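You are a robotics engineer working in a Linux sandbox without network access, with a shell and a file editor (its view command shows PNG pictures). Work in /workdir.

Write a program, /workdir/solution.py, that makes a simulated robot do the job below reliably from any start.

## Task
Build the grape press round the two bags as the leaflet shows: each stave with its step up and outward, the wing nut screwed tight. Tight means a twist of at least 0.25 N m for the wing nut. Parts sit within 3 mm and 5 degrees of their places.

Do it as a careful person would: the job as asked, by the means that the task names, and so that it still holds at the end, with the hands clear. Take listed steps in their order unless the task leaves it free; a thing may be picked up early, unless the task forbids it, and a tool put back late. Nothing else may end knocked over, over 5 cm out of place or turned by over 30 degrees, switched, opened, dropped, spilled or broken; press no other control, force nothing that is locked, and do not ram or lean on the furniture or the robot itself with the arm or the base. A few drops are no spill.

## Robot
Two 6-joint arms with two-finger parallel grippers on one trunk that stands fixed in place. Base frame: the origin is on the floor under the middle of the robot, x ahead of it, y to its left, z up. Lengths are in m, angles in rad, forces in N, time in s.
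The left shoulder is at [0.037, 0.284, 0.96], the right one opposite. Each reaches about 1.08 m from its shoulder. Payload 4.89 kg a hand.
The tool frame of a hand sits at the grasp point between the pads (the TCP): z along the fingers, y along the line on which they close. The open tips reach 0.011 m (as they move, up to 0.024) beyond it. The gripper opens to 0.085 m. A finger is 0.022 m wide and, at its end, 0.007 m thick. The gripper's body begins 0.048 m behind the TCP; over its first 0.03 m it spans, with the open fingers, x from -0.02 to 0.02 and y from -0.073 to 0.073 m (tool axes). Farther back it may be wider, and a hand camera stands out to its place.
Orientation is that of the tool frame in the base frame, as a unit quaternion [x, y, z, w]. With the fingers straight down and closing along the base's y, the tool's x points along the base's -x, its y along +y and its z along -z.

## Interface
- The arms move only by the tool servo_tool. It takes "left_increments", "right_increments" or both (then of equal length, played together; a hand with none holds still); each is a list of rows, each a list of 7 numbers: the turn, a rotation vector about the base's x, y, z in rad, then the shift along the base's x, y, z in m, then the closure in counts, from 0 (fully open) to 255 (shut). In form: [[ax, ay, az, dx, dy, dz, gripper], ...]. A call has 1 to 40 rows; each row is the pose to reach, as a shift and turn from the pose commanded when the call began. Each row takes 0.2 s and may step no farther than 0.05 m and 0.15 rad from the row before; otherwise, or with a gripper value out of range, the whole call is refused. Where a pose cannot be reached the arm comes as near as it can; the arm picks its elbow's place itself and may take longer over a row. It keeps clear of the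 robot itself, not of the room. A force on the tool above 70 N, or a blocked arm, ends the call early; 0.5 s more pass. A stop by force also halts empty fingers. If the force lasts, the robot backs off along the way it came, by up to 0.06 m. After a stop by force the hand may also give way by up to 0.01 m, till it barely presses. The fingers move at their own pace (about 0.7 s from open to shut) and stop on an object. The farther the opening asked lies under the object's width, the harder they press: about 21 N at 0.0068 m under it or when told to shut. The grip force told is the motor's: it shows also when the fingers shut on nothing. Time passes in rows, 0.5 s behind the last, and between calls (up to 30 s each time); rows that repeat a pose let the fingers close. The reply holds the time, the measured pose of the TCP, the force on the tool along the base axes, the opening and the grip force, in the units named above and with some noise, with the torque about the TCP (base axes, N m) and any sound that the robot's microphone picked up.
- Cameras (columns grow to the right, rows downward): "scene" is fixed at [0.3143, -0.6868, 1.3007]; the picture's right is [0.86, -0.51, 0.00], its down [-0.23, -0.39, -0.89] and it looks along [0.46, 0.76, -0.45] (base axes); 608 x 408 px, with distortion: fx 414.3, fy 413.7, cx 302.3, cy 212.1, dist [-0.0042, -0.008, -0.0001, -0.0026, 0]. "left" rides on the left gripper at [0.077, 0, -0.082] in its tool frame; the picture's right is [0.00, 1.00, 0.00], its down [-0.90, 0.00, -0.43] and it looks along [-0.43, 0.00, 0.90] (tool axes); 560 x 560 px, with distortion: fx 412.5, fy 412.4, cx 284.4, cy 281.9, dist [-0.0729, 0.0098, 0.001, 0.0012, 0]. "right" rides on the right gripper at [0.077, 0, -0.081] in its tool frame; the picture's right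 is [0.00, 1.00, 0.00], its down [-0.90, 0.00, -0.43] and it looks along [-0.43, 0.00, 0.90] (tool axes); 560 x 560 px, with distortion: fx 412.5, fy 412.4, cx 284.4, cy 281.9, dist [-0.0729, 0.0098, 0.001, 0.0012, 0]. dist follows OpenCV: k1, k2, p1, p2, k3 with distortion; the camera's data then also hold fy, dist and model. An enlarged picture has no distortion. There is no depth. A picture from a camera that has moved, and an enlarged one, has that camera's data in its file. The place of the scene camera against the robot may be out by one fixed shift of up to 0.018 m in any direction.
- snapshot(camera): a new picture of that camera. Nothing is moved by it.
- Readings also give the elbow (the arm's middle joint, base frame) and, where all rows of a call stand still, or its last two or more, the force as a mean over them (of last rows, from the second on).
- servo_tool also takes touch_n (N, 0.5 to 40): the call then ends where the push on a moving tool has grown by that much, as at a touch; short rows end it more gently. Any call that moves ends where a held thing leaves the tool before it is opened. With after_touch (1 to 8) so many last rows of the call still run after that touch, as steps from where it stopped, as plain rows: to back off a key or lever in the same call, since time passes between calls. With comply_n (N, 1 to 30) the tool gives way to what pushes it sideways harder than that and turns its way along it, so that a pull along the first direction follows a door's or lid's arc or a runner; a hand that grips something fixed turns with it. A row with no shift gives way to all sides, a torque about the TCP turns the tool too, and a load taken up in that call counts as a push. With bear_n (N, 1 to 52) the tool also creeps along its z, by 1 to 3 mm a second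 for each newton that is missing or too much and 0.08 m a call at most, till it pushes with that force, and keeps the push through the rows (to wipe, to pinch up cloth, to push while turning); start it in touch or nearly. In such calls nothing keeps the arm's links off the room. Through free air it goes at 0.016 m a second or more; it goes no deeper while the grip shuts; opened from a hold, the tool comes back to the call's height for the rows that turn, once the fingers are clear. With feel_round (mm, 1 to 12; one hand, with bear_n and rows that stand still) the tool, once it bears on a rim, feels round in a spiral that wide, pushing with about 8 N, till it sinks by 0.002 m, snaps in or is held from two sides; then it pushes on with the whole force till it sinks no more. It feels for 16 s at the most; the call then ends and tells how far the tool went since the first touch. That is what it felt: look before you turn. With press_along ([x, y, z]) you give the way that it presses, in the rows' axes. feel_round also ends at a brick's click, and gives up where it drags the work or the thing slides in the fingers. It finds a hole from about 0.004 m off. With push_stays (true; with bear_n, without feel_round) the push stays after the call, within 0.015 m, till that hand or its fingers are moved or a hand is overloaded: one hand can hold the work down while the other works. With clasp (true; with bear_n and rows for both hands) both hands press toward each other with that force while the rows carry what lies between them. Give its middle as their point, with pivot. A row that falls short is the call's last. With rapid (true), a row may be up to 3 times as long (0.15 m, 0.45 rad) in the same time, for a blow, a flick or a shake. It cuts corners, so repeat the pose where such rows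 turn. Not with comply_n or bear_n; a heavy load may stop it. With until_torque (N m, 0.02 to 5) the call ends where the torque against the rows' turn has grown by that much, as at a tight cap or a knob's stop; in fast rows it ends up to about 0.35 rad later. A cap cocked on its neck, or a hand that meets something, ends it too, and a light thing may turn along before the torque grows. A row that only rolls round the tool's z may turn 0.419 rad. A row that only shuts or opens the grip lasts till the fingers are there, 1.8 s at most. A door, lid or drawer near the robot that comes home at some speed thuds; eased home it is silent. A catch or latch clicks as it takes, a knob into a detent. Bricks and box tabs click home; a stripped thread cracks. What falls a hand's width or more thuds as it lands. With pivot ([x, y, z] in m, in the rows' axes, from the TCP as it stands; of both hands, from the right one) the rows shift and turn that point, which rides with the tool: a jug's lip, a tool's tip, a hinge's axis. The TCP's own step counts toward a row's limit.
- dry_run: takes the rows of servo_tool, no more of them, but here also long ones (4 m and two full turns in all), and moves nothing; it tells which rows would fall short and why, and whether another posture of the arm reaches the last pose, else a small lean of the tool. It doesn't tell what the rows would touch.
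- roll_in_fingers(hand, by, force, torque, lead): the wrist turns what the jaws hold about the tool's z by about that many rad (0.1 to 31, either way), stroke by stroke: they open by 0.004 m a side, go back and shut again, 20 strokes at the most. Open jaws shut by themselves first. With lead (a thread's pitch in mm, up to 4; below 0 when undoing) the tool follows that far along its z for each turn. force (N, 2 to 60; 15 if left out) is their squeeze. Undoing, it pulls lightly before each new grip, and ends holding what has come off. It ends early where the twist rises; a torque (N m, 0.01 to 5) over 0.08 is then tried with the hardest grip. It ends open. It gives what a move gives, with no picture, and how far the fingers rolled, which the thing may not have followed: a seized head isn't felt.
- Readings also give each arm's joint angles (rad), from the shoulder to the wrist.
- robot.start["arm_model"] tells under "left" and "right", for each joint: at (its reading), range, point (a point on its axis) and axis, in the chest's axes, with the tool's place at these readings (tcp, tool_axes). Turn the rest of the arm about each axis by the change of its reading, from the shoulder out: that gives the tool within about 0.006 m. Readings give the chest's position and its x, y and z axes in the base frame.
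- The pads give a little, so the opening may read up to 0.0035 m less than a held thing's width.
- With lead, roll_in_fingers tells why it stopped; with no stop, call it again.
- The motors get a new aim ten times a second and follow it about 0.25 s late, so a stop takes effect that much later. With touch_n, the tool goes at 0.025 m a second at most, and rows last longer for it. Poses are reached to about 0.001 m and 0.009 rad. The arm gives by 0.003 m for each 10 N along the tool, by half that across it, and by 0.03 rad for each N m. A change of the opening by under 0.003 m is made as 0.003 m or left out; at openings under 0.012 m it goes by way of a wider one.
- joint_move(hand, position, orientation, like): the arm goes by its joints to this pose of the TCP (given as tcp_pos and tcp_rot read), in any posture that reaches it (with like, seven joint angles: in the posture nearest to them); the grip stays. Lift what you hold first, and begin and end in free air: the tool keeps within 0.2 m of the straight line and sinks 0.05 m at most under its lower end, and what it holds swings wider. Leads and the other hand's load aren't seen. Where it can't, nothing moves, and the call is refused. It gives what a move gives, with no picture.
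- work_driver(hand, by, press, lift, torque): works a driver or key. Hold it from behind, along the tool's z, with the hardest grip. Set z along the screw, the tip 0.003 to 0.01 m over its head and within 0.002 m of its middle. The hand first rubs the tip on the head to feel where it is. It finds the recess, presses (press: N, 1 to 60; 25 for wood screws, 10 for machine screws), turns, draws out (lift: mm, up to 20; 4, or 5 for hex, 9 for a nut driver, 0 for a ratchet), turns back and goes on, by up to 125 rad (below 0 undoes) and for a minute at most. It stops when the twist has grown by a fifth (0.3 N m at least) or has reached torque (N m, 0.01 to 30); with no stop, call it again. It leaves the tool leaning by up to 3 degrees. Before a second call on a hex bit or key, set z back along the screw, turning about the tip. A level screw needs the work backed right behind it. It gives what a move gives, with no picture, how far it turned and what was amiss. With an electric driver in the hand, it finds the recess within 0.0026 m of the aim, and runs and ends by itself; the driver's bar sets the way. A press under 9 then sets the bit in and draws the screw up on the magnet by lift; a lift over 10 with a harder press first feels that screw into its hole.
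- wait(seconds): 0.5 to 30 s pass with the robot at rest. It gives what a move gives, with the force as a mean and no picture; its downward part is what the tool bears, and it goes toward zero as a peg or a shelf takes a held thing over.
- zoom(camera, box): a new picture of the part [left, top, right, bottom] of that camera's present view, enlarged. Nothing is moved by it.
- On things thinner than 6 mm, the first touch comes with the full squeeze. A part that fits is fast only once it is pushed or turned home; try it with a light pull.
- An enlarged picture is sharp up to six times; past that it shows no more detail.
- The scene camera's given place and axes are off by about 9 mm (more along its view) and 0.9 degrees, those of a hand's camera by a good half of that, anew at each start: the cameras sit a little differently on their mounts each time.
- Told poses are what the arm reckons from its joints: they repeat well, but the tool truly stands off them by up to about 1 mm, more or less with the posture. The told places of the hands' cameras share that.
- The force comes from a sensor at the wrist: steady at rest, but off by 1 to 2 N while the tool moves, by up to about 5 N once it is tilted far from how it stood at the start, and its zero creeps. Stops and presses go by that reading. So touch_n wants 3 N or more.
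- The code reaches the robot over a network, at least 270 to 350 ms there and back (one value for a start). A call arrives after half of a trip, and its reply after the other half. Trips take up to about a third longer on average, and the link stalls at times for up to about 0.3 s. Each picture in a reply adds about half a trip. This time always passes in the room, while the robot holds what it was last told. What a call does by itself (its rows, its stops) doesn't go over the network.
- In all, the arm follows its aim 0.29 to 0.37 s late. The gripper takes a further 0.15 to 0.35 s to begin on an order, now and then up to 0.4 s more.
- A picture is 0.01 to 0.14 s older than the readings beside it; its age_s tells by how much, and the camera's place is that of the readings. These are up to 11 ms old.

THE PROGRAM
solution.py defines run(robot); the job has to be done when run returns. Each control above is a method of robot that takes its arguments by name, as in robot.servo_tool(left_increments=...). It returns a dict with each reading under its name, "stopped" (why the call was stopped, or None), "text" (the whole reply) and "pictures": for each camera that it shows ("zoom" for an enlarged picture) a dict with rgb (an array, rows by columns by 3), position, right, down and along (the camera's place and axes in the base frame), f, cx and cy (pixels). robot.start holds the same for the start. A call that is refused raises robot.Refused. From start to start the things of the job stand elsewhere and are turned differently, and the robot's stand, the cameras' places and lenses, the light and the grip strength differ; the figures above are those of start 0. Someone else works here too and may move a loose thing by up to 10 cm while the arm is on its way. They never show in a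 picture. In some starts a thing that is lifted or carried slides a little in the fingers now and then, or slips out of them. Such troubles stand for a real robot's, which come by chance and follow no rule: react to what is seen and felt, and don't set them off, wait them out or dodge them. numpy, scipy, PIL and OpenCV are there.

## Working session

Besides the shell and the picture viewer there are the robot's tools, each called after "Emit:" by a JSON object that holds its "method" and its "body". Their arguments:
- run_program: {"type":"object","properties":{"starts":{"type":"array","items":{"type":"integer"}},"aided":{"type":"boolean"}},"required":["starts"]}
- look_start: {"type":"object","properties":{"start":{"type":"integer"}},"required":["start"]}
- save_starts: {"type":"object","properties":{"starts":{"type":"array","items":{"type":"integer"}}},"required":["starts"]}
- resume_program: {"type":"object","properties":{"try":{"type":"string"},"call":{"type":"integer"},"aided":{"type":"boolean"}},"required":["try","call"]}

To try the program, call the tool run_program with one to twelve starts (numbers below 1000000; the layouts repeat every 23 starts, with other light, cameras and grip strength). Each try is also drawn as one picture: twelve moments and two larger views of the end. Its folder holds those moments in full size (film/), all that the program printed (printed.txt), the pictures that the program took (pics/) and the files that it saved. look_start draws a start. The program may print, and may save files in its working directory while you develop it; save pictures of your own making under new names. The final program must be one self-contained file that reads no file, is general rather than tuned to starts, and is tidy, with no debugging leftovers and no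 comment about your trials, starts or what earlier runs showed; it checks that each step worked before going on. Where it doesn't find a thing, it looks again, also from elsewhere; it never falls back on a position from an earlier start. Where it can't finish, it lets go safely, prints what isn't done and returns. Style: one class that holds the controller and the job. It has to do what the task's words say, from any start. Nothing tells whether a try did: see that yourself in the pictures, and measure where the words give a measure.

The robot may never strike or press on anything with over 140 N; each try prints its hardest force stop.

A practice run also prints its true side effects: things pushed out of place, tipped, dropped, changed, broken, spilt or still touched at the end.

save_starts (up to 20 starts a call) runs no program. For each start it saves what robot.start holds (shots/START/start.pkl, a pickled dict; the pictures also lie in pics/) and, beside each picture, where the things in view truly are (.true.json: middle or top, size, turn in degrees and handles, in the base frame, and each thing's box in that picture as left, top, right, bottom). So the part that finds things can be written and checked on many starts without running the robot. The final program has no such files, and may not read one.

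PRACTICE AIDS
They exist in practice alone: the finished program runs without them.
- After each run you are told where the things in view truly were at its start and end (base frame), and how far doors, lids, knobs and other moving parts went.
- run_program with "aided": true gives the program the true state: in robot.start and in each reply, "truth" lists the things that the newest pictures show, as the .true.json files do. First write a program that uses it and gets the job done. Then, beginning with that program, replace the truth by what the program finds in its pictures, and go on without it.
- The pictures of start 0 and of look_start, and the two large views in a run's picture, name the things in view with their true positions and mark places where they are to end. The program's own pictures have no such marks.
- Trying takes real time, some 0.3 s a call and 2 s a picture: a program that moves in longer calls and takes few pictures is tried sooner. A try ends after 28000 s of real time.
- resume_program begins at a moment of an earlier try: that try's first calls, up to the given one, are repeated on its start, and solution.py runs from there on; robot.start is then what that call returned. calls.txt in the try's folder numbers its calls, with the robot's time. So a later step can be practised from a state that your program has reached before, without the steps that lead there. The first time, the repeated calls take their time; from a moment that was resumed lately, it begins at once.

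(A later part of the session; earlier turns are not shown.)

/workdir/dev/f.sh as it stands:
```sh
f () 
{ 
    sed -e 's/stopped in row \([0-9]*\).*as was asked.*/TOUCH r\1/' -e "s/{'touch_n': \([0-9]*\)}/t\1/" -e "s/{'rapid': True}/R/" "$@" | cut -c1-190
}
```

Emit:
{"method": "run_program", "body": {"starts": [0,1,2,3,4,5,6,8,9,10,12,14]}}

```text
start 0: the program ran to its end; ended at 454 s after 211 calls; force stops 0; side effects: none; picture: runs/013_start0/film.png
truly, at the start (base frame, m): grape bag middle [0.88, -0.099, 0.774], turned 60.0 degrees; grape bag middle [0.928, 0.025, 0.774], turned -91.0 degrees; basket stave middle [0.777, 0.506, 0.8], turned 177.0 degrees; basket stave middle [0.775, 0.47, 0.8], turned 177.0 degrees; basket stave middle [0.774, 0.434, 0.8], turned 177.0 degrees; basket stave middle [0.772, 0.398, 0.8], turned 177.0 degrees; basket stave middle [0.77, 0.362, 0.8], turned 177.0 degrees; basket stave middle [0.769, 0.326, 0.8], turned 177.0 degrees; basket stave middle [0.771, -0.022, 0.8], turned -2.0 degrees; basket stave middle [0.77, -0.058, 0.8], turned -2.0 degrees; basket stave middle [0.768, -0.094, 0.8], turned -2.0 degrees; basket stave middle [0.767, -0.13, 0.8], turned -2.0 degrees; basket stave middle [0.766, -0.166, 0.8], turned -2.0 degrees; basket stave middle [0.764, -0.202, 0.8], turned -2.0 degrees; iron hoop middle [0.907, 0.526, 0.748], turned -83.0 degrees; half round board middle [0.672, -0.031, 0.754], turned -138.0 degrees
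truly, at the end (base frame, m): grape bag middle [0.76, 0.149, 0.808], turned 90.0 degrees; grape bag middle [0.82, 0.15, 0.808], turned -90.0 degrees; basket stave middle [0.79, 0.211, 0.828], turned -180.0 degrees; basket stave middle [0.821, 0.203, 0.828], turned 151.0 degrees; basket stave middle [0.776, 0.475, 0.8], turned 176.0 degrees; basket stave middle [0.776, 0.453, 0.812], turned 176.0 degrees; basket stave middle [0.843, 0.18, 0.828], turned 120.0 degrees; basket stave middle [0.851, 0.15, 0.828], turned 90.0 degrees; basket stave middle [0.79, 0.089, 0.828], turned 0.0 degrees; basket stave middle [0.82, 0.097, 0.828], turned 30.0 degrees; basket stave middle [0.843, 0.119, 0.828], turned 60.0 degrees; basket stave middle [0.767, -0.13, 0.8], turned -2.0 degrees; basket stave middle [0.766, -0.166, 0.8], turned -2.0 degrees; basket stave middle [0.764, -0.202, 0.8], turned -2.0 degrees; iron hoop middle [0.907, 0.526, 0.748], turned -83.0 degrees; half round board middle [0.672, -0.031, 0.754], turned -138.0 degrees
failed stave 7

start 1: the program ran to its end; ended at 830 s after 343 calls; force stops 0; side effects: none; picture: runs/013_start1/film.png
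truly, at the start (base frame, m): grape bag middle [0.83, -0.075, 0.774], turned 2.0 degrees; grape bag middle [0.89, -0.345, 0.774], turned 63.0 degrees; basket stave middle [0.76, 0.403, 0.8], turned -179.0 degrees; basket stave middle [0.76, 0.367, 0.8], turned -179.0 degrees; basket stave middle [0.761, 0.331, 0.8], turned -179.0 degrees; basket stave middle [0.762, 0.295, 0.8], turned -179.0 degrees; basket stave middle [0.762, 0.259, 0.8], turned -179.0 degrees; basket stave middle [0.763, 0.223, 0.8], turned -179.0 degrees; basket stave middle [0.775, -0.135, 0.8], turned 0.0 degrees; basket stave middle [0.775, -0.171, 0.8], turned 0.0 degrees; basket stave middle [0.775, -0.207, 0.8], turned 0.0 degrees; basket stave middle [0.775, -0.243, 0.8], turned 0.0 degrees; basket stave middle [0.775, -0.279, 0.8], turned 0.0 degrees; basket stave middle [0.775, -0.315, 0.8], turned 0.0 degrees; iron hoop middle [1.014, 0.386, 0.748], turned -84.0 degrees; half round board middle [0.691, -0.166, 0.754], turned -122.0 degrees
truly, at the end (base frame, m): grape bag middle [0.819, 0.051, 0.808], turned -89.0 degrees; grape bag middle [0.76, 0.049, 0.808], turned 90.0 degrees; basket stave middle [0.737, 0.08, 0.828], turned -120.0 degrees; basket stave middle [0.759, 0.103, 0.828], turned -150.0 degrees; basket stave middle [0.79, 0.111, 0.828], turned 180.0 degrees; basket stave middle [0.82, 0.103, 0.828], turned 150.0 degrees; basket stave middle [0.843, 0.081, 0.828], turned 120.0 degrees; basket stave middle [0.851, 0.05, 0.828], turned 90.0 degrees; basket stave middle [0.79, -0.011, 0.828], turned 0.0 degrees; basket stave middle [0.82, -0.003, 0.828], turned 30.0 degrees; basket stave middle [0.843, 0.019, 0.828], turned 60.0 degrees; basket stave middle [0.729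, 0.05, 0.828], turned -91.0 degrees; basket stave middle [0.737, 0.019, 0.828], turned -60.0 degrees; basket stave middle [0.759, -0.003, 0.828], turned -30.0 degrees; iron hoop middle [0.79, 0.051, 0.867], turned -90.0 degrees; half round board middle [0.82, 0.05, 0.856], turned -90.0 degrees
tight False -0.11
failed nut 0

start 2: the program ran to its end; ended at 817 s after 355 calls; force stops 0; side effects: none; picture: runs/013_start2/film.png
truly, at the start (base frame, m): grape bag middle [0.957, 0.042, 0.774], turned 51.0 degrees; grape bag middle [0.868, -0.363, 0.774], turned -26.0 degrees; basket stave middle [0.775, 0.415, 0.8], turned 180.0 degrees; basket stave middle [0.775, 0.379, 0.8], turned 180.0 degrees; basket stave middle [0.775, 0.343, 0.8], turned 180.0 degrees; basket stave middle [0.775, 0.307, 0.8], turned 180.0 degrees; basket stave middle [0.775, 0.271, 0.8], turned 180.0 degrees; basket stave middle [0.775, 0.235, 0.8], turned 180.0 degrees; basket stave middle [0.791, -0.089, 0.8], turned 0.0 degrees; basket stave middle [0.791, -0.125, 0.8], turned 0.0 degrees; basket stave middle [0.791, -0.161, 0.8], turned 0.0 degrees; basket stave middle [0.79, -0.197, 0.8], turned 0.0 degrees; basket stave middle [0.79, -0.233, 0.8], turned 0.0 degrees; basket stave middle [0.79, -0.269, 0.8], turned 0.0 degrees; iron hoop middle [0.93, 0.44, 0.748], turned -51.0 degrees; half round board middle [0.954, -0.172, 0.754], turned 63.0 degrees
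truly, at the end (base frame, m): grape bag middle [0.761, 0.05, 0.808], turned 89.0 degrees; grape bag middle [0.82, 0.05, 0.808], turned -89.0 degrees; basket stave middle [0.737, 0.08, 0.828], turned -121.0 degrees; basket stave middle [0.76, 0.103, 0.828], turned -150.0 degrees; basket stave middle [0.79, 0.111, 0.828], turned -180.0 degrees; basket stave middle [0.82, 0.103, 0.828], turned 150.0 degrees; basket stave middle [0.843, 0.08, 0.828], turned 120.0 degrees; basket stave middle [0.851, 0.05, 0.828], turned 90.0 degrees; basket stave middle [0.79, -0.011, 0.828], turned 0.0 degrees; basket stave middle [0.82, -0.003, 0.828], turned 30.0 degrees; basket stave middle [0.843, 0.019, 0.828], turned 60.0 degrees; basket stave middle [0.729, 0.05, 0.828], turned -90.0 degrees; basket stave middle [0.737, 0.02, 0.828], turned -60.0 degrees; basket stave middle [0.76, -0.003, 0.828], turned -29.0 degrees; iron hoop middle [0.79, 0.049, 0.867], turned -91.0 degrees; half round board middle [0.759, 0.049, 0.856], turned 90.0 degrees
tight False -0.14
failed nut 0

start 3: the program ran to its end; ended at 741 s after 316 calls; force stops 0; side effects: none; picture: runs/013_start3/film.png
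truly, at the start (base frame, m): grape bag middle [0.832, -0.049, 0.774], turned -159.0 degrees; grape bag middle [1.015, -0.245, 0.774], turned 34.0 degrees; basket stave middle [0.802, 0.46, 0.8], turned 170.0 degrees; basket stave middle [0.796, 0.425, 0.8], turned 170.0 degrees; basket stave middle [0.79, 0.389, 0.8], turned 170.0 degrees; basket stave middle [0.783, 0.354, 0.8], turned 170.0 degrees; basket stave middle [0.777, 0.318, 0.8], turned 170.0 degrees; basket stave middle [0.771, 0.283, 0.8], turned 170.0 degrees; basket stave middle [0.711, -0.035, 0.8], turned 8.0 degrees; basket stave middle [0.717, -0.07, 0.8], turned 8.0 degrees; basket stave middle [0.722, -0.106, 0.8], turned 8.0 degrees; basket stave middle [0.727, -0.142, 0.8], turned 8.0 degrees; basket stave middle [0.732, -0.177, 0.8], turned 8.0 degrees; basket stave middle [0.737, -0.213, 0.8], turned 8.0 degrees; iron hoop middle [0.965, 0.492, 0.748], turned -175.0 degrees; half round board middle [0.669, 0.062, 0.754], turned 173.0 degrees
truly, at the end (base frame, m): grape bag middle [0.819, 0.149, 0.808], turned -89.0 degrees; grape bag middle [0.761, 0.149, 0.808], turned 90.0 degrees; basket stave middle [0.759, 0.202, 0.828], turned -150.0 degrees; basket stave middle [0.79, 0.211, 0.828], turned 180.0 degrees; basket stave middle [0.82, 0.202, 0.828], turned 150.0 degrees; basket stave middle [0.843, 0.18, 0.828], turned 120.0 degrees; basket stave middle [0.851, 0.15, 0.828], turned 90.0 degrees; basket stave middle [0.82, 0.098, 0.828], turned 29.0 degrees; basket stave middle [0.79, 0.089, 0.828], turned 0.0 degrees; basket stave middle [0.843, 0.119, 0.828], turned 59.0 degrees; basket stave middle [0.737, 0.18, 0.828], turned -120.0 degrees; basket stave middle [0.729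, 0.15, 0.828], turned -90.0 degrees; basket stave middle [0.737, 0.12, 0.828], turned -59.0 degrees; basket stave middle [0.759, 0.097, 0.828], turned -29.0 degrees; iron hoop middle [0.79, 0.151, 0.867], turned 90.0 degrees; half round board middle [0.82, 0.15, 0.856], turned -90.0 degrees
tight False -0.27
failed nut 0

start 4: the program ran to its end; ended at 872 s after 362 calls; force stops 0; side effects: none; picture: runs/013_start4/film.png
truly, at the start (base frame, m): grape bag middle [0.893, -0.19, 0.774], turned 150.0 degrees; grape bag middle [0.827, -0.329, 0.774], turned 52.0 degrees; basket stave middle [0.835, 0.494, 0.8], turned 154.0 degrees; basket stave middle [0.819, 0.462, 0.8], turned 154.0 degrees; basket stave middle [0.803, 0.43, 0.8], turned 154.0 degrees; basket stave middle [0.787, 0.397, 0.8], turned 154.0 degrees; basket stave middle [0.771, 0.365, 0.8], turned 154.0 degrees; basket stave middle [0.755, 0.333, 0.8], turned 154.0 degrees; basket stave middle [0.709, -0.074, 0.8], turned 10.0 degrees; basket stave middle [0.715, -0.109, 0.8], turned 10.0 degrees; basket stave middle [0.721, -0.145, 0.8], turned 10.0 degrees; basket stave middle [0.727, -0.18, 0.8], turned 10.0 degrees; basket stave middle [0.733, -0.216, 0.8], turned 10.0 degrees; basket stave middle [0.739, -0.251, 0.8], turned 10.0 degrees; iron hoop middle [1.064, 0.399, 0.748], turned 158.0 degrees; half round board middle [0.884, -0.002, 0.754], turned -88.0 degrees
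truly, at the end (base frame, m): grape bag middle [0.82, 0.098, 0.808], turned -90.0 degrees; grape bag middle [0.76, 0.1, 0.808], turned 90.0 degrees; basket stave middle [0.737, 0.13, 0.828], turned -120.0 degrees; basket stave middle [0.76, 0.153, 0.828], turned -150.0 degrees; basket stave middle [0.79, 0.16, 0.828], turned 180.0 degrees; basket stave middle [0.82, 0.153, 0.828], turned 150.0 degrees; basket stave middle [0.843, 0.13, 0.828], turned 120.0 degrees; basket stave middle [0.851, 0.1, 0.828], turned 90.0 degrees; basket stave middle [0.79, 0.039, 0.828], turned 0.0 degrees; basket stave middle [0.843, 0.069, 0.828], turned 60.0 degrees; basket stave middle [0.729, 0.1, 0.828], turned -90.0 degrees; basket stave middle [0.82, 0.047, 0.828], turned 30.0 degrees; basket stave middle [0.737, 0.07, 0.828], turned -60.0 degrees; basket stave middle [0.759, 0.047, 0.828], turned -30.0 degrees; iron hoop middle [0.791, 0.101, 0.867], turned 90.0 degrees; half round board middle [0.821, 0.1, 0.856], turned -90.0 degrees
tight False -0.03
failed nut 0

start 5: the program ran to its end; ended at 1012 s after 420 calls; force stops 0; side effects: none; picture: runs/013_start5/film.png
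truly, at the start (base frame, m): grape bag middle [0.976, -0.142, 0.774], turned -121.0 degrees; grape bag middle [0.968, 0.032, 0.774], turned -78.0 degrees; basket stave middle [0.727, 0.463, 0.8], turned 162.0 degrees; basket stave middle [0.716, 0.429, 0.8], turned 162.0 degrees; basket stave middle [0.705, 0.395, 0.8], turned 162.0 degrees; basket stave middle [0.694, 0.36, 0.8], turned 162.0 degrees; basket stave middle [0.683, 0.326, 0.8], turned 162.0 degrees; basket stave middle [0.672, 0.292, 0.8], turned 162.0 degrees; basket stave middle [0.784, 0.001, 0.8], turned -3.0 degrees; basket stave middle [0.782, -0.035, 0.8], turned -3.0 degrees; basket stave middle [0.781, -0.071, 0.8], turned -3.0 degrees; basket stave middle [0.779, -0.107, 0.8], turned -3.0 degrees; basket stave middle [0.777, -0.143, 0.8], turned -3.0 degrees; basket stave middle [0.776, -0.179, 0.8], turned -3.0 degrees; iron hoop middle [0.848, 0.427, 0.748], turned 89.0 degrees; half round board middle [0.666, 0.085, 0.754], turned 92.0 degrees
truly, at the end (base frame, m): grape bag middle [0.819, 0.149, 0.808], turned -89.0 degrees; grape bag middle [0.76, 0.149, 0.808], turned 90.0 degrees; basket stave middle [0.737, 0.18, 0.828], turned -121.0 degrees; basket stave middle [0.76, 0.202, 0.828], turned -150.0 degrees; basket stave middle [0.79, 0.21, 0.828], turned 180.0 degrees; basket stave middle [0.82, 0.202, 0.828], turned 150.0 degrees; basket stave middle [0.843, 0.18, 0.828], turned 121.0 degrees; basket stave middle [0.851, 0.15, 0.828], turned 90.0 degrees; basket stave middle [0.79, 0.089, 0.828], turned 0.0 degrees; basket stave middle [0.82, 0.097, 0.828], turned 30.0 degrees; basket stave middle [0.843, 0.119, 0.828], turned 60.0 degrees; basket stave middle [0.729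, 0.15, 0.828], turned -90.0 degrees; basket stave middle [0.737, 0.12, 0.828], turned -60.0 degrees; basket stave middle [0.76, 0.097, 0.828], turned -30.0 degrees; iron hoop middle [0.79, 0.148, 0.867], turned -90.0 degrees; half round board middle [0.821, 0.149, 0.856], turned -90.0 degrees
tight False -0.2
failed nut 0

start 6: the program ran to its end; ended at 737 s after 311 calls; force stops 0; side effects: none; picture: runs/013_start6/film.png
truly, at the start (base frame, m): grape bag middle [0.934, -0.123, 0.774], turned 114.0 degrees; grape bag middle [0.657, -0.099, 0.774], turned -92.0 degrees; basket stave middle [0.74, 0.302, 0.8], turned -171.0 degrees; basket stave middle [0.745, 0.266, 0.8], turned -171.0 degrees; basket stave middle [0.751, 0.231, 0.8], turned -171.0 degrees; basket stave middle [0.756, 0.195, 0.8], turned -171.0 degrees; basket stave middle [0.761, 0.16, 0.8], turned -171.0 degrees; basket stave middle [0.767, 0.124, 0.8], turned -171.0 degrees; basket stave middle [0.795, -0.265, 0.8], turned 20.0 degrees; basket stave middle [0.808, -0.299, 0.8], turned 20.0 degrees; basket stave middle [0.82, -0.333, 0.8], turned 20.0 degrees; basket stave middle [0.833, -0.367, 0.8], turned 20.0 degrees; basket stave middle [0.845, -0.4, 0.8], turned 20.0 degrees; basket stave middle [0.857, -0.434, 0.8], turned 20.0 degrees; iron hoop middle [0.94, 0.104, 0.748], turned 87.0 degrees; half round board middle [0.953, -0.276, 0.754], turned -138.0 degrees
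truly, at the end (base frame, m): grape bag middle [0.761, -0.05, 0.808], turned 91.0 degrees; grape bag middle [0.82, -0.05, 0.808], turned -91.0 degrees; basket stave middle [0.729, -0.05, 0.828], turned -90.0 degrees; basket stave middle [0.737, -0.02, 0.828], turned -120.0 degrees; basket stave middle [0.759, 0.003, 0.828], turned -150.0 degrees; basket stave middle [0.79, 0.011, 0.828], turned 180.0 degrees; basket stave middle [0.82, 0.002, 0.828], turned 150.0 degrees; basket stave middle [0.843, -0.02, 0.828], turned 120.0 degrees; basket stave middle [0.79, -0.111, 0.828], turned 0.0 degrees; basket stave middle [0.821, -0.103, 0.828], turned 30.0 degrees; basket stave middle [0.843, -0.081, 0.828], turned 60.0 degrees; basket stave middle [0.851, -0.05, 0.828], turned 90.0 degrees; basket stave middle [0.738, -0.081, 0.828], turned -60.0 degrees; basket stave middle [0.759, -0.103, 0.828], turned -30.0 degrees; iron hoop middle [0.79, -0.05, 0.867], turned 90.0 degrees; half round board middle [0.821, -0.05, 0.856], turned -90.0 degrees
tight False -0.18
failed nut 0

start 8: the program ran to its end; ended at 782 s after 322 calls; force stops 0; side effects: none; picture: runs/013_start8/film.png
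truly, at the start (base frame, m): grape bag middle [1.001, -0.062, 0.774], turned 88.0 degrees; grape bag middle [0.993, -0.38, 0.774], turned 49.0 degrees; basket stave middle [0.782, 0.365, 0.8], turned 180.0 degrees; basket stave middle [0.781, 0.329, 0.8], turned 180.0 degrees; basket stave middle [0.781, 0.293, 0.8], turned 180.0 degrees; basket stave middle [0.781, 0.257, 0.8], turned 180.0 degrees; basket stave middle [0.781, 0.221, 0.8], turned 180.0 degrees; basket stave middle [0.78, 0.185, 0.8], turned 180.0 degrees; basket stave middle [0.832, -0.093, 0.8], turned 5.0 degrees; basket stave middle [0.835, -0.129, 0.8], turned 5.0 degrees; basket stave middle [0.838, -0.165, 0.8], turned 5.0 degrees; basket stave middle [0.841, -0.201, 0.8], turned 5.0 degrees; basket stave middle [0.844, -0.237, 0.8], turned 5.0 degrees; basket stave middle [0.847, -0.273, 0.8], turned 5.0 degrees; iron hoop middle [0.945, 0.371, 0.748], turned 101.0 degrees; half round board middle [0.728, -0.147, 0.754], turned -136.0 degrees
truly, at the end (base frame, m): grape bag middle [0.761, 0.05, 0.808], turned 90.0 degrees; grape bag middle [0.82, 0.05, 0.808], turned -89.0 degrees; basket stave middle [0.737, 0.08, 0.828], turned -120.0 degrees; basket stave middle [0.759, 0.102, 0.828], turned -150.0 degrees; basket stave middle [0.79, 0.111, 0.828], turned 180.0 degrees; basket stave middle [0.82, 0.103, 0.828], turned 150.0 degrees; basket stave middle [0.843, 0.08, 0.828], turned 120.0 degrees; basket stave middle [0.851, 0.05, 0.828], turned 90.0 degrees; basket stave middle [0.79, -0.011, 0.828], turned 0.0 degrees; basket stave middle [0.82, -0.003, 0.828], turned 30.0 degrees; basket stave middle [0.843, 0.019, 0.828], turned 61.0 degrees; basket stave middle [0.729,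 0.05, 0.828], turned -90.0 degrees; basket stave middle [0.738, 0.019, 0.828], turned -60.0 degrees; basket stave middle [0.76, -0.003, 0.828], turned -30.0 degrees; iron hoop middle [0.791, 0.05, 0.867], turned 90.0 degrees; half round board middle [0.759, 0.05, 0.856], turned 90.0 degrees
tight False 0.04
failed nut 0

start 9: the program ran to its end; ended at 762 s after 311 calls; force stops 0; side effects: none; picture: runs/013_start9/film.png
truly, at the start (base frame, m): grape bag middle [0.93, -0.147, 0.774], turned -142.0 degrees; grape bag middle [0.859, -0.3, 0.774], turned 123.0 degrees; basket stave middle [0.812, 0.359, 0.8], turned 179.0 degrees; basket stave middle [0.811, 0.323, 0.8], turned 179.0 degrees; basket stave middle [0.811, 0.287, 0.8], turned 179.0 degrees; basket stave middle [0.81, 0.251, 0.8], turned 179.0 degrees; basket stave middle [0.809, 0.215, 0.8], turned 179.0 degrees; basket stave middle [0.809, 0.179, 0.8], turned 179.0 degrees; basket stave middle [0.769, -0.101, 0.8], turned 2.0 degrees; basket stave middle [0.77, -0.137, 0.8], turned 2.0 degrees; basket stave middle [0.771, -0.173, 0.8], turned 2.0 degrees; basket stave middle [0.772, -0.209, 0.8], turned 2.0 degrees; basket stave middle [0.773, -0.245, 0.8], turned 2.0 degrees; basket stave middle [0.774, -0.281, 0.8], turned 2.0 degrees; iron hoop middle [0.948, 0.344, 0.748], turned -86.0 degrees; half round board middle [0.664, -0.009, 0.754], turned -70.0 degrees
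truly, at the end (base frame, m): grape bag middle [0.82, 0.05, 0.808], turned -90.0 degrees; grape bag middle [0.76, 0.049, 0.808], turned 90.0 degrees; basket stave middle [0.76, 0.102, 0.828], turned -150.0 degrees; basket stave middle [0.79, 0.111, 0.828], turned -180.0 degrees; basket stave middle [0.821, 0.103, 0.828], turned 150.0 degrees; basket stave middle [0.843, 0.08, 0.828], turned 120.0 degrees; basket stave middle [0.851, 0.05, 0.828], turned 90.0 degrees; basket stave middle [0.82, -0.003, 0.828], turned 30.0 degrees; basket stave middle [0.79, -0.011, 0.828], turned 0.0 degrees; basket stave middle [0.843, 0.02, 0.828], turned 60.0 degrees; basket stave middle [0.737, 0.08, 0.828], turned -120.0 degrees; basket stave middle [0.729, 0.05, 0.828], turned -90.0 degrees; basket stave middle [0.737, 0.02, 0.828], turned -60.0 degrees; basket stave middle [0.759, -0.003, 0.828], turned -30.0 degrees; iron hoop middle [0.79, 0.051, 0.867], turned -90.0 degrees; half round board middle [0.821, 0.05, 0.856], turned -90.0 degrees
tight False -0.1
failed nut 0

start 10: the program ran to its end; ended at 792 s after 322 calls; force stops 0; side effects: none; picture: runs/013_start10/film.png
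truly, at the start (base frame, m): grape bag middle [0.985, -0.163, 0.774], turned 175.0 degrees; grape bag middle [0.99, 0.034, 0.774], turned -98.0 degrees; basket stave middle [0.826, 0.408, 0.8], turned 169.0 degrees; basket stave middle [0.819, 0.373, 0.8], turned 169.0 degrees; basket stave middle [0.812, 0.337, 0.8], turned 169.0 degrees; basket stave middle [0.805, 0.302, 0.8], turned 169.0 degrees; basket stave middle [0.797, 0.267, 0.8], turned 169.0 degrees; basket stave middle [0.79, 0.231, 0.8], turned 169.0 degrees; basket stave middle [0.833, -0.062, 0.8], turned 5.0 degrees; basket stave middle [0.836, -0.097, 0.8], turned 5.0 degrees; basket stave middle [0.839, -0.133, 0.8], turned 5.0 degrees; basket stave middle [0.842, -0.169, 0.8], turned 5.0 degrees; basket stave middle [0.846, -0.205, 0.8], turned 5.0 degrees; basket stave middle [0.849, -0.241, 0.8], turned 5.0 degrees; iron hoop middle [0.95, 0.236, 0.748], turned -80.0 degrees; half round board middle [0.746, -0.171, 0.754], turned -78.0 degrees
truly, at the end (base frame, m): grape bag middle [0.82, 0.098, 0.808], turned -90.0 degrees; grape bag middle [0.76, 0.1, 0.808], turned 91.0 degrees; basket stave middle [0.76, 0.152, 0.828], turned -150.0 degrees; basket stave middle [0.79, 0.16, 0.828], turned 180.0 degrees; basket stave middle [0.82, 0.152, 0.828], turned 150.0 degrees; basket stave middle [0.843, 0.13, 0.828], turned 120.0 degrees; basket stave middle [0.851, 0.1, 0.828], turned 90.0 degrees; basket stave middle [0.843, 0.069, 0.828], turned 60.0 degrees; basket stave middle [0.79, 0.039, 0.828], turned 0.0 degrees; basket stave middle [0.82, 0.047, 0.828], turned 30.0 degrees; basket stave middle [0.737, 0.13, 0.828], turned -120.0 degrees; basket stave middle [0.729, 0.1, 0.828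], turned -90.0 degrees; basket stave middle [0.737, 0.069, 0.828], turned -60.0 degrees; basket stave middle [0.76, 0.047, 0.828], turned -30.0 degrees; iron hoop middle [0.79, 0.098, 0.867], turned 89.0 degrees; half round board middle [0.821, 0.1, 0.856], turned -91.0 degrees
tight False -0.21
failed nut 0

start 12: the program ran to its end; ended at 774 s after 332 calls; force stops 0; side effects: none; picture: runs/013_start12/film.png
truly, at the start (base frame, m): grape bag middle [0.869, -0.095, 0.774], turned -160.0 degrees; grape bag middle [0.848, -0.434, 0.774], turned -38.0 degrees; basket stave middle [0.751, 0.409, 0.8], turned 180.0 degrees; basket stave middle [0.751, 0.373, 0.8], turned 180.0 degrees; basket stave middle [0.75, 0.337, 0.8], turned 180.0 degrees; basket stave middle [0.75, 0.301, 0.8], turned 180.0 degrees; basket stave middle [0.75, 0.265, 0.8], turned 180.0 degrees; basket stave middle [0.75, 0.229, 0.8], turned 180.0 degrees; basket stave middle [0.665, -0.042, 0.8], turned 14.0 degrees; basket stave middle [0.673, -0.077, 0.8], turned 14.0 degrees; basket stave middle [0.682, -0.112, 0.8], turned 14.0 degrees; basket stave middle [0.69, -0.147, 0.8], turned 14.0 degrees; basket stave middle [0.699, -0.181, 0.8], turned 14.0 degrees; basket stave middle [0.707, -0.216, 0.8], turned 14.0 degrees; iron hoop middle [0.908, 0.398, 0.748], turned -176.0 degrees; half round board middle [0.859, -0.245, 0.754], turned 177.0 degrees
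truly, at the end (base frame, m): grape bag middle [0.82, 0.05, 0.808], turned -89.0 degrees; grape bag middle [0.76, 0.05, 0.808], turned 90.0 degrees; basket stave middle [0.737, 0.08, 0.828], turned -120.0 degrees; basket stave middle [0.759, 0.103, 0.828], turned -150.0 degrees; basket stave middle [0.79, 0.111, 0.828], turned -180.0 degrees; basket stave middle [0.82, 0.103, 0.828], turned 150.0 degrees; basket stave middle [0.843, 0.081, 0.828], turned 120.0 degrees; basket stave middle [0.851, 0.05, 0.828], turned 90.0 degrees; basket stave middle [0.79, -0.011, 0.828], turned 0.0 degrees; basket stave middle [0.821, -0.003, 0.828], turned 30.0 degrees; basket stave middle [0.843, 0.019, 0.828], turned 60.0 degrees; basket stave middle [0.729, 0.05, 0.828], turned -90.0 degrees; basket stave middle [0.737, 0.019, 0.828], turned -60.0 degrees; basket stave middle [0.759, -0.003, 0.828], turned -30.0 degrees; iron hoop middle [0.79, 0.049, 0.867], turned 90.0 degrees; half round board middle [0.821, 0.05, 0.856], turned -90.0 degrees
tight False -0.15
failed nut 0

start 14: the program ran to its end; ended at 225 s after 95 calls; force stops 0; side effects: none; picture: runs/013_start14/film.png
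truly, at the start (base frame, m): grape bag middle [0.73, -0.11, 0.774], turned 90.0 degrees; grape bag middle [0.97, -0.24, 0.774], turned 172.0 degrees; basket stave middle [0.793, 0.547, 0.8], turned 171.0 degrees; basket stave middle [0.787, 0.512, 0.8], turned 171.0 degrees; basket stave middle [0.781, 0.476, 0.8], turned 171.0 degrees; basket stave middle [0.776, 0.44, 0.8], turned 171.0 degrees; basket stave middle [0.77, 0.405, 0.8], turned 171.0 degrees; basket stave middle [0.764, 0.369, 0.8], turned 171.0 degrees; basket stave middle [0.791, 0.013, 0.8], turned 2.0 degrees; basket stave middle [0.792, -0.023, 0.8], turned 2.0 degrees; basket stave middle [0.794, -0.059, 0.8], turned 2.0 degrees; basket stave middle [0.795, -0.094, 0.8], turned 2.0 degrees; basket stave middle [0.797, -0.13, 0.8], turned 2.0 degrees; basket stave middle [0.798, -0.166, 0.8], turned 2.0 degrees; iron hoop middle [0.994, 0.424, 0.748], turned -93.0 degrees; half round board middle [0.68, 0.245, 0.754], turned -85.0 degrees
truly, at the end (base frame, m): grape bag middle [0.734, -0.109, 0.774], turned 92.0 degrees; grape bag middle [0.819, 0.149, 0.808], turned -90.0 degrees; basket stave middle [0.793, 0.547, 0.8], turned 171.0 degrees; basket stave middle [0.787, 0.512, 0.8], turned 171.0 degrees; basket stave middle [0.781, 0.476, 0.8], turned 171.0 degrees; basket stave middle [0.776, 0.44, 0.8], turned 171.0 degrees; basket stave middle [0.77, 0.405, 0.8], turned 171.0 degrees; basket stave middle [0.764, 0.369, 0.8], turned 171.0 degrees; basket stave middle [0.791, 0.013, 0.8], turned 2.0 degrees; basket stave middle [0.792, -0.023, 0.8], turned 2.0 degrees; basket stave middle [0.794, -0.059, 0.8], turned 2.0 degrees; basket stave middle [0.795, -0.094, 0.8], turned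 2.0 degrees; basket stave middle [0.797, -0.13, 0.8], turned 2.0 degrees; basket stave middle [0.798, -0.166, 0.8], turned 2.0 degrees; iron hoop middle [0.994, 0.424, 0.748], turned -93.0 degrees; half round board middle [0.68, 0.245, 0.754], turned -85.0 degrees
failed bag 1
```

```bash
cd /workdir; . dev/f.sh; f runs/013_start1/log.txt | sed -n '/TAKE.*nut/,$p' | sed "s/{'bear_n': 3, 'until_torque': \([^}]*\)}/B\1/" | cut -c1-230; for s in 2 3 4 5 6 8 9 10 12; do echo "== $s"; sed -n '/TAKE.*nut/,$p' runs/013_start$s/log.txt | grep -B3 -m1 TIGHT | cut -c1-260; done
```

```text
TAKE #266 nut [875. 183.] left cost 1.5 bite [ 0.  0. 17.] lean 4 slant 0 to d[  0.   0. 170.] r[ 0.  0. 60.]
  #267 614.5s l R z99.4 miss [-0.2 -0.2  0.3] [-0.2 -0.1  0.3] F [0.  0.4 0.2] T [-5. -3.  2.] w47.9 
  #269 619.2s l t6 z31.4 miss [-0.3  0.3 -0.2] [-0.2 -0.1 -0.2] F [ 0.6 -0.6  0. ] T [8. 4. 1.] w47.9 
  #270 621.6s l  z31.6  F [ 0.8 -0.4 -0.1] T [-3.  7.  3.] w28.7 
  #271 623.5s l  z61.4 miss [-0.3  0.  -0.2] [ 0.1 -0.2  0. ] F [ 0.6  0.5 -2.3] T [-9.  4.  1.] w28.7 
  took True moved d[ 0.  -0.5 -0. ] r[-0.   0.   0.5] support 0.95
  #272 626.4s l R z232.5 miss [-0.1  0.  -0.1] [-0.2  0.4 -0.1] F [ 1.   1.  -2.5] T [-15.  12.   1.] w28.7 
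  held v273 d[0.1 0.1 0.3] r[-0.   0.4 -0.5] origin [0.2 0.1 0.3] support 0.88
  #274 629.0s l t6 z217.9 miss [ 0.5 -0.2  0. ] [-0.1 -0.3  0.3] F [ 0.8  0.2 -1.6] T [-4.  9.  1.] w28.7 
  press v275 d[ 0.2 -0.   0. ] r[ 0. -0. -0.]
  #276 632.2s l t8 z202.8 miss [-0.5 -0.3  2.9] [ 0.4 -0.  -0.2] F [-0.7  1.   2. ] T [-4.  1.  2.] w28.7 
  #277 636.6s l B0.35 z202.1 miss [-1.  -0.4 -0.7] [ 0.3  0.4 -0.1] F [-2.4 -0.7  1.7] T [-6.  7.  7.] w28.7 
  #278 638.9s l  z202.1  F [ 0.1  0.5 -0.3] T [-6. -1.  3.] w72.9 
  #279 642.1s l R z199.9 miss [ 1.   0.7 -1.2] [0.1 0.1 0.3] F [ 0.3  0.8 -0.7] T [-12.   3.   1.] w72.9 
  #281 645.0s l  z200.7 miss [-0.6 -0.2 -0.2] [-0.  0. -0.] F [ 0.2  0.6 -0.3] T [-7. -2.  0.] w28.7 
  nut True d[ -0.2   0.2 170. ] r[ -0.   -0.  -76.6] roll 0.54
  #282 650.6s l B0.35 z199.7 miss [ 0.1  0.1 -1. ] [-0.   0.   0.2] F [-0.6  0.5  1.4] T [ -9. -11.   4.] w28.7 
  #283 652.5s l  z198.2  F [-0.1  0.3 -0.4] T [-5. -6.  2.] w71.9 
  #284 655.8s l R z200.3 miss [-0.4 -0.4  0.4] [-0.1 -0.  -0. ] F [ 0.   0.  -0.4] T [-1. -2.  2.] w71.9 
  #286 658.5s l  z200.5 miss [0.7 0.3 0.5] [-0.1 -0.   0.3] F [ 0.7 -0.9  2. ] T [1. 5. 3.] w28.7 
  nut True d[ -0.3   0.1 169.1] r[-0.  -0.  98.9] roll 0.46
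  #287 664.0s l B0.35 z199.5 miss [-2.1 -0.6 -1. ] [-0.2  0.1 -0.1] F [-3.2 -2.   2.8] T [-7. 21.  7.] w28.7 
  #288 666.9s l  z199.3  F [ 1.1  0.5 -1.2] T [-9. 13.  3.] w72.9 
  #289 670.1s l R z198.6 miss [ 1.7  0.6 -0.4] [-0.1  0.1  0.2] F [ 1.   0.5 -0.5] T [-7. 11.  2.] w72.9 
  #291 673.0s l  z199.4 miss [-0.4  0.2  0. ] [-0.1  0.1 -0.1] F [ 0.2  0.5 -0.8] T [-1. -2.  1.] w28.7 
  nut True d[ -0.3   0.1 168.5] r[  0.   -0.  -77.3] roll 0.52
  #292 678.7s l B0.35 z198.4 miss [-0.3 -0.3 -1. ] [0.  0.  0.2] F [0.7 0.3 3.4] T [-3. 10.  5.] w28.7 
  #293 681.0s l  z198.2  F [ 0.3  0.3 -0.6] T [-4.  3.  1.] w72.3 
  #294 684.2s l R z197.1 miss [ 0.7  0.  -1.3] [0.2 0.1 0. ] F [ 0.4  0.3 -0.6] T [-5.  3. -1.] w72.3 
  #296 687.1s l  z197.8 miss [-0.6  0.1 -0.5] [-0.1 -0.  -0.1] F [ 0.3 -1.6 -0.9] T [-13.   3.   0.] w28.7 
  nut True d[ -0.4  -0.1 167.5] r[-0.  -0.  98.3] roll 0.45
  #297 692.5s l B0.35 z196.9 miss [ 0.3  0.1 -0.9] [ 0. -0.  0.] F [-0.3  0.1  3.8] T [-12.   2.   4.] w28.7 
  #298 695.6s l  z196.8  F [-0.2  0.5 -0.2] T [-8. -4.  0.] w72.9 
  #299 698.8s l R z196.0 miss [-0.2  0.3 -1.4] [ 0.  -0.1  0.1] F [ 0.6  0.8 -1.1] T [-13.   5.   0.] w72.9 
  #301 701.5s l  z197.5 miss [-0.2  0.3  0.2] [-0.1 -0.1  0.2] F [-0.2  0.8 -1.1] T [-13.  -4.   0.] w28.7 
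  nut True d[ -0.3  -0.  166.5] r[  0.   -0.  -78.3] roll 0.51
  #302 707.2s l B0.35 z196.8 miss [-0.4 -0.3 -0.7] [-0.  0.  0.] F [-0.4  0.8  4. ] T [-6.  6.  7.] w28.7 
  #303 709.0s l  z195.0  F [ 0.1  0.4 -0.5] T [-6. -2.  2.] w72.9 
  #304 712.2s l R z196.8 miss [ 0.2 -0.3  0.2] [-0.   0.1  0.1] F [ 0.   0.7 -0.9] T [-10.  -2.   1.] w72.9 
  #306 715.1s l  z196.3 miss [-0.5  0.4 -0.2] [-0.   0.1  0.1] F [ 0.7 -2.  -0.6] T [-8. -2.  0.] w28.7 
  nut True d[ -0.3  -0.  165.6] r[-0.  -0.  97.1] roll 0.43
  #307 720.5s l B0.35 z195.3 miss [ 0.2 -0.2 -1. ] [-0.  -0.  -0.3] F [ 0.1 -0.1  3.1] T [-9.  1.  6.] w28.7 
  #308 722.9s l  z195.2  F [-0.2  0.8 -0.7] T [-11.  -6.   1.] w71.6 
  #309 726.1s l R z193.9 miss [-0.5  0.4 -1.6] [0.2 0.  0.4] F [ 0.  -0.2 -1.1] T [ 3. -2.  2.] w71.6 
  #311 729.0s l  z196.0 miss [-0.1 -0.3  0.4] [-0.1 -0.1  0.1] F [ 0.2  0.8 -0.9] T [-12.   1.   1.] w28.7 
  nut True d[ -0.3   0.3 164.7] r[  0.   -0.  -79.7] roll 0.48
  #312 734.6s l B0.35 z194.6 miss [-0.5  0.  -1.4] [-0.   0.3 -0.1] F [-6.5  2.7  3.5] T [-7. -3.  5.] w28.7 
  #313 737.6s l  z194.6  F [-0.1  0.5 -0.2] T [-7. -3.  1.] w72.9 
  #314 740.8s l R z192.8 miss [ 0.9  0.  -1.4] [-0.   0.3  0.1] F [ 0.1  0.3 -0.8] T [-5. -1.  2.] w72.9 
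  #316 743.6s l  z194.5 miss [-0.2 -0.  -0. ] [ 0.2 -0.1  0.1] F [ 0.7 -1.1 -0.6] T [-9.  2.  0.] w28.7 
  nut True d[ -0.4   0.1 163.7] r[-0.  -0.  95.7] roll 0.41
  #317 749.0s l B0.35 z193.7 miss [-0.3  0.  -0.8] [ 0.   0.  -0.4] F [0.2 0.1 2.5] T [-4.  9.  5.] w28.7 
  #318 750.8s l  z191.7  F [ 0.2  0.5 -0.4] T [-7.  1.  1.] w72.9 
  #319 754.1s l R z193.9 miss [ 0.4 -0.   0.2] [-0.   0.2 -0. ] F [ 0.   0.1 -1.2] T [-3. -3.  2.] w72.9 
  #321 757.0s l  z193.8 miss [-0.1  0.1  0.1] [ 0.1 -0.2 -0.1] F [-0.7  1.  -0.4] T [-12.  -2.   0.] w28.7 
  nut True d[ -0.1   0.1 162.9] r[  0.   -0.  -81.3] roll 0.45
  #322 762.4s l B0.35 z192.8 miss [-0.9 -0.2 -1. ] [ 0.1 -0.1  0.2] F [-2.6  0.   3.1] T [-6.  1.  7.] w28.7 
  #323 764.6s l  z192.7  F [ 0.1  0.3 -0.1] T [-7. -2.  3.] w71.9 
  #324 768.0s l R z191.5 miss [ 0.6  0.3 -1.2] [-0.2  0.1  0.3] F [-0.1  1.  -0.4] T [-15.  -2.   1.] w71.9 
  #326 770.6s l  z192.5 miss [-0.2 -0.  -0.2] [ 0.3  0.  -0.2] F [0.3 1.4 0. ] T [-10.   1.   3.] w28.7 
  nut True d[ -0.2  -0.  161.8] r[ -0.   -0.  102.5] roll 0.52
  #327 778.6s l B0.35 z192.0 miss [-0.3 -0.  -0.5] [-0.1  0.   0. ] F [-0.6  1.1  3.2] T [-12.  -2.   6.] w28.7 
  #328 785.6s l B0.29 z191.4 miss [-0.4  0.  -0.6] [ 0.1  0.2 -0. ] F [-1.6 -0.2  2.3] T [-17.  -4.   5.] w28.7 
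  #329 787.5s l  z189.9  F [ 0.3  0.5 -0.6] T [-9.  2.  1.] w71.9 
  #330 790.7s l R z191.9 miss [0.  0.2 0.3] [-0.1 -0.5  0.2] F [ 0.5  1.  -0.5] T [-15.   5.   2.] w71.9 
  #332 793.4s l  z192.0 miss [-0.5 -0.1  0.4] [0.1 0.1 0.2] F [ 1.1  0.1 -0.5] T [2. 5. 2.] w28.7 
  nut True d[ -0.2   0.1 160.7] r[  0.   -0.  -83.8] roll 0.41
  #333 801.5s l B0.35 z191.1 miss [-0.2 -0.  -0.9] [-0.2  0.  -0.2] F [-0.4  0.8  3.4] T [-7.  3.  6.] w28.7 
  #334 808.1s l B0.29 z190.7 miss [-0.2 -0.2 -0.4] [-0.  -0.1  0.1] F [0.2 0.8 3.6] T [-10.  -2.   6.] w28.7 
  #335 810.3s l  z190.6  F [ 0.6  0.9 -0.9] T [-14.   7.   2.] w72.3 
  #336 813.6s l R z189.2 miss [ 0.   0.4 -1.1] [-0.   0.  -0.1] F [ 0.2  1.  -1.1] T [-17.  -1.   2.] w72.3 
  #338 816.4s l  z191.0 miss [0.1 0.1 0.1] [-0.1 -0.   0.3] F [ 0.2 -1.2 -0.7] T [-18.  -9.   3.] w28.7 
  nut True d[ -0.3   0.2 160. ] r[-0.  -0.  95.9] roll 0.41
  #339 823.9s l B0.35 z188.8 miss [-0.6  0.1 -2.2] [ 0.1 -0.2 27.8] F [1.  1.1 0.1] T [ -4.  11. -26.] w28.4 stopped in row 27 (left hand): the torque grew by t
TIGHT False -0.11 gles: [-0.251, -0.12, 0.0, 1.794, 1.681, 1.571, -0.253]
right_elbow: [0.0121, -0.4011, 1.382]
chest position: [-0.0001, -0.0001, 0.9598]
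chest axes: [[1.0, 0.0, 0.0], [0.0, 1.0, 0.0], [0.0, 0.0, 1.0]]
  #341 828.4s l  z233.7 miss [-0.1 -0.1 -0.1] [-0.  -0.   0.5] F [-0.2  0.9 -1. ] T [-14.  -4.   0.] w72.9 
  press v342 d[-0.1 -0.  -0. ] r[-0.  0.  0.]
  seated 0.45 d[-0.1 -0.1 -0.1] r[-0.1  0.1 -0.2]
== 2
  #350 806.7s l  z191.1 miss [0.1 0.3 0.4] [-0.2  0.1 -0.2] F [-0.5  1.9 -0.2] T [ -4. -12.   3.] w28.8 
  nut True d[  0.1  -0.2 159.8] r[-0.  -0.  96.2] roll 0.41
  #351 811.7s l {'bear_n': 3, 'until_torque': 0.35} z190.4 miss [-0.3 -0.  -0.7] [ 0.  -0.4 52.6] F [0.7 0.7 0.6] T [ -2.  -1. -17.] w28.0 stopped in row 18 (left hand): the torque grew by the amount asked; the commanded pose is now the measured one
TIGHT False -0.14 ngles: [-0.257, -0.117, 0.0, 1.791, 1.672, 1.566, -0.255]
== 3
  nut True d[ -0.2   0.2 160.4] r[  0.   -0.  -75.6] roll 0.43
  #311 728.0s l {'bear_n': 3, 'until_torque': 0.35} z190.8 miss [-0.1  0.1 -0.4] [-0.1  0.1  0.2] F [-0.4 -0.6  4.1] T [15. 11.  4.] w28.8 
  #312 735.1s l {'bear_n': 3, 'until_torque': 0.31} z189.9 miss [-0.2 -0.  -0.9] [-0.  -0.1  5.2] F [ 0.1 -0.1  1.1] T [ -2.  -4. -38.] w28.0 stopped in row 28 (left hand): the torque grew by the amount asked; the commanded pose is now the measured one
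TIGHT False -0.27 t angles: [-0.253, -0.117, 0.0, 1.791, 1.672, 1.571, -0.255]
== 4
  #357 861.0s l  z191.0 miss [-0.  -0.5  0.2] [-0.2  0.1  0.3] F [ 0.1 -2.4  0. ] T [ 0. -9.  0.] w28.7 
  nut True d[ -0.7   0.4 160. ] r[ -0.   -0.  100.2] roll 0.42
  #358 866.2s l {'bear_n': 3, 'until_torque': 0.35} z189.9 miss [ 0.2  0.4 -1.1] [-0.  -0.1 49. ] F [-0.7  0.7  0.2] T [-8. -9. -6.] w28.1 stopped in row 19 (left hand): the torque grew by the amount asked; the commanded pose is now the measured one
TIGHT False -0.03 angles: [-0.253, -0.117, 0.0, 1.791, 1.672, 1.567, -0.257]
== 5
  #415 1000.9s l  z190.1 miss [-0.5 -0.5 -0.5] [-0.2  0.1  0. ] F [ 2.6 -2.6  0. ] T [10. -2. -7.] w28.8 
  nut True d[ -0.9  -0.1 159.7] r[ -0.   -0.  103.7] roll 0.42
  #416 1006.5s l {'bear_n': 3, 'until_torque': 0.35} z189.3 miss [ 0.   1.5 -0.8] [ 0.  -0.5 42.2] F [ 2.8 -0.9  0.6] T [ 12.  16. -32.] w28.1 stopped in row 22 (left hand): the torque grew by the amount asked; the commanded pose is now the measured one
TIGHT False -0.2  -0.115, 0.0, 1.789, 1.676, 1.571, -0.25]
== 6
  #306 728.3s r  z190.4 miss [-0.1 -0.2 -0.1] [ 0.  -0.1 -0.3] F [ 0.3 -0.2 -0.9] T [20. 18. -7.] w28.9 
  nut True d[ -0.3  -0.2 159.7] r[ -0.   -0.  129.6] roll 0.38
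  #307 731.4s r {'bear_n': 3, 'until_torque': 0.35} z189.6 miss [ 0.6  0.5 -0.8] [-0.   0.2 73.1] F [ 0.4  0.5 -0.3] T [ -3.  -2. -11.] w28.1 stopped in row 12 (right hand): the torque grew by the amount asked; the commanded pose is now the measured one
TIGHT False -0.18 t angles: [0.305, 0.855, 0.0, 0.887, 1.744, 1.573, 0.091]
== 8
  #317 771.5s l  z191.0 miss [0.6 0.1 0. ] [-0.1 -0.2  0.2] F [1.6 0.6 1. ] T [9. 2. 4.] w28.9 
  nut True d[ -0.3  -0.3 160.1] r[-0.  -0.  95.5] roll 0.40
  #318 776.1s l {'bear_n': 3, 'until_torque': 0.35} z190.1 miss [-0.1  0.  -0.9] [ 0.2 -0.1 54.1] F [-0.3  0.8  0.1] T [-4. -6. -4.] w28.1 stopped in row 17 (left hand): the torque grew by the amount asked; the commanded pose is now the measured one
TIGHT False 0.04 _joint angles: [-0.251, -0.119, 0.0, 1.792, 1.677, 1.573, -0.25]
== 9
  #306 749.1s l  z190.9 miss [-0.4 -0.2  0.2] [-0.   0.2  0. ] F [-1.4 -1.6  0.2] T [-5.  9.  6.] w28.8 
  nut True d[ -0.3  -0.1 159.8] r[-0.  -0.  96.9] roll 0.42
  #307 756.6s l {'bear_n': 3, 'until_torque': 0.35} z188.5 miss [ 0.8  0.1 -2.4] [-0.2 -0.2 23.7] F [ 0.7 -0.9  1. ] T [  4.   5. -13.] w28.5 stopped in row 28 (left hand): the torque grew by the amount asked; the commanded pose is now the measured one
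TIGHT False -0.1 ght_joint angles: [-0.25, -0.119, 0.0, 1.791, 1.674, 1.573, -0.25]
== 10
  #317 782.5s l  z190.8 miss [-0.   1.   0.1] [-0.1  0.2 -0.2] F [0.5 3.1 0.4] T [ 5. 26. -1.] w28.9 
  nut True d[  0.1  -0.2 159.8] r[ -0.   -0.  100.4] roll 0.42
  #318 785.9s l {'bear_n': 3, 'until_torque': 0.35} z190.7 miss [ 0.4 -0.3 -0.1] [ 0.  -0.1 68.6] F [ 1.2  0.8 -0.3] T [ -2.   5. -25.] w28.9 stopped in row 13 (left hand): the torque grew by the amount asked; the commanded pose is now the measured one
TIGHT False -0.21  angles: [-0.251, -0.119, 0.0, 1.792, 1.677, 1.573, -0.251]
== 12
  #327 762.9s l  z190.8 miss [ 0.7  0.3 -0.3] [ 0.2  0.1 -0. ] F [ 0.5 -1.1  0.1] T [-25.  -2.  -2.] w28.8 
  nut True d[ -0.3   0.1 160.2] r[-0.  -0.  96.8] roll 0.42
  #328 768.9s l {'bear_n': 3, 'until_torque': 0.35} z190.0 miss [-0.5 -0.6 -0.8] [-0.3  0.1 43.2] F [-0.4 -0.7  0.6] T [ -5.  -9. -18.] w28.1 stopped in row 21 (left hand): the torque grew by the amount asked; the commanded pose is now the measured one
TIGHT False -0.15 t angles: [-0.251, -0.119, 0.0, 1.791, 1.674, 1.573, -0.25]
```

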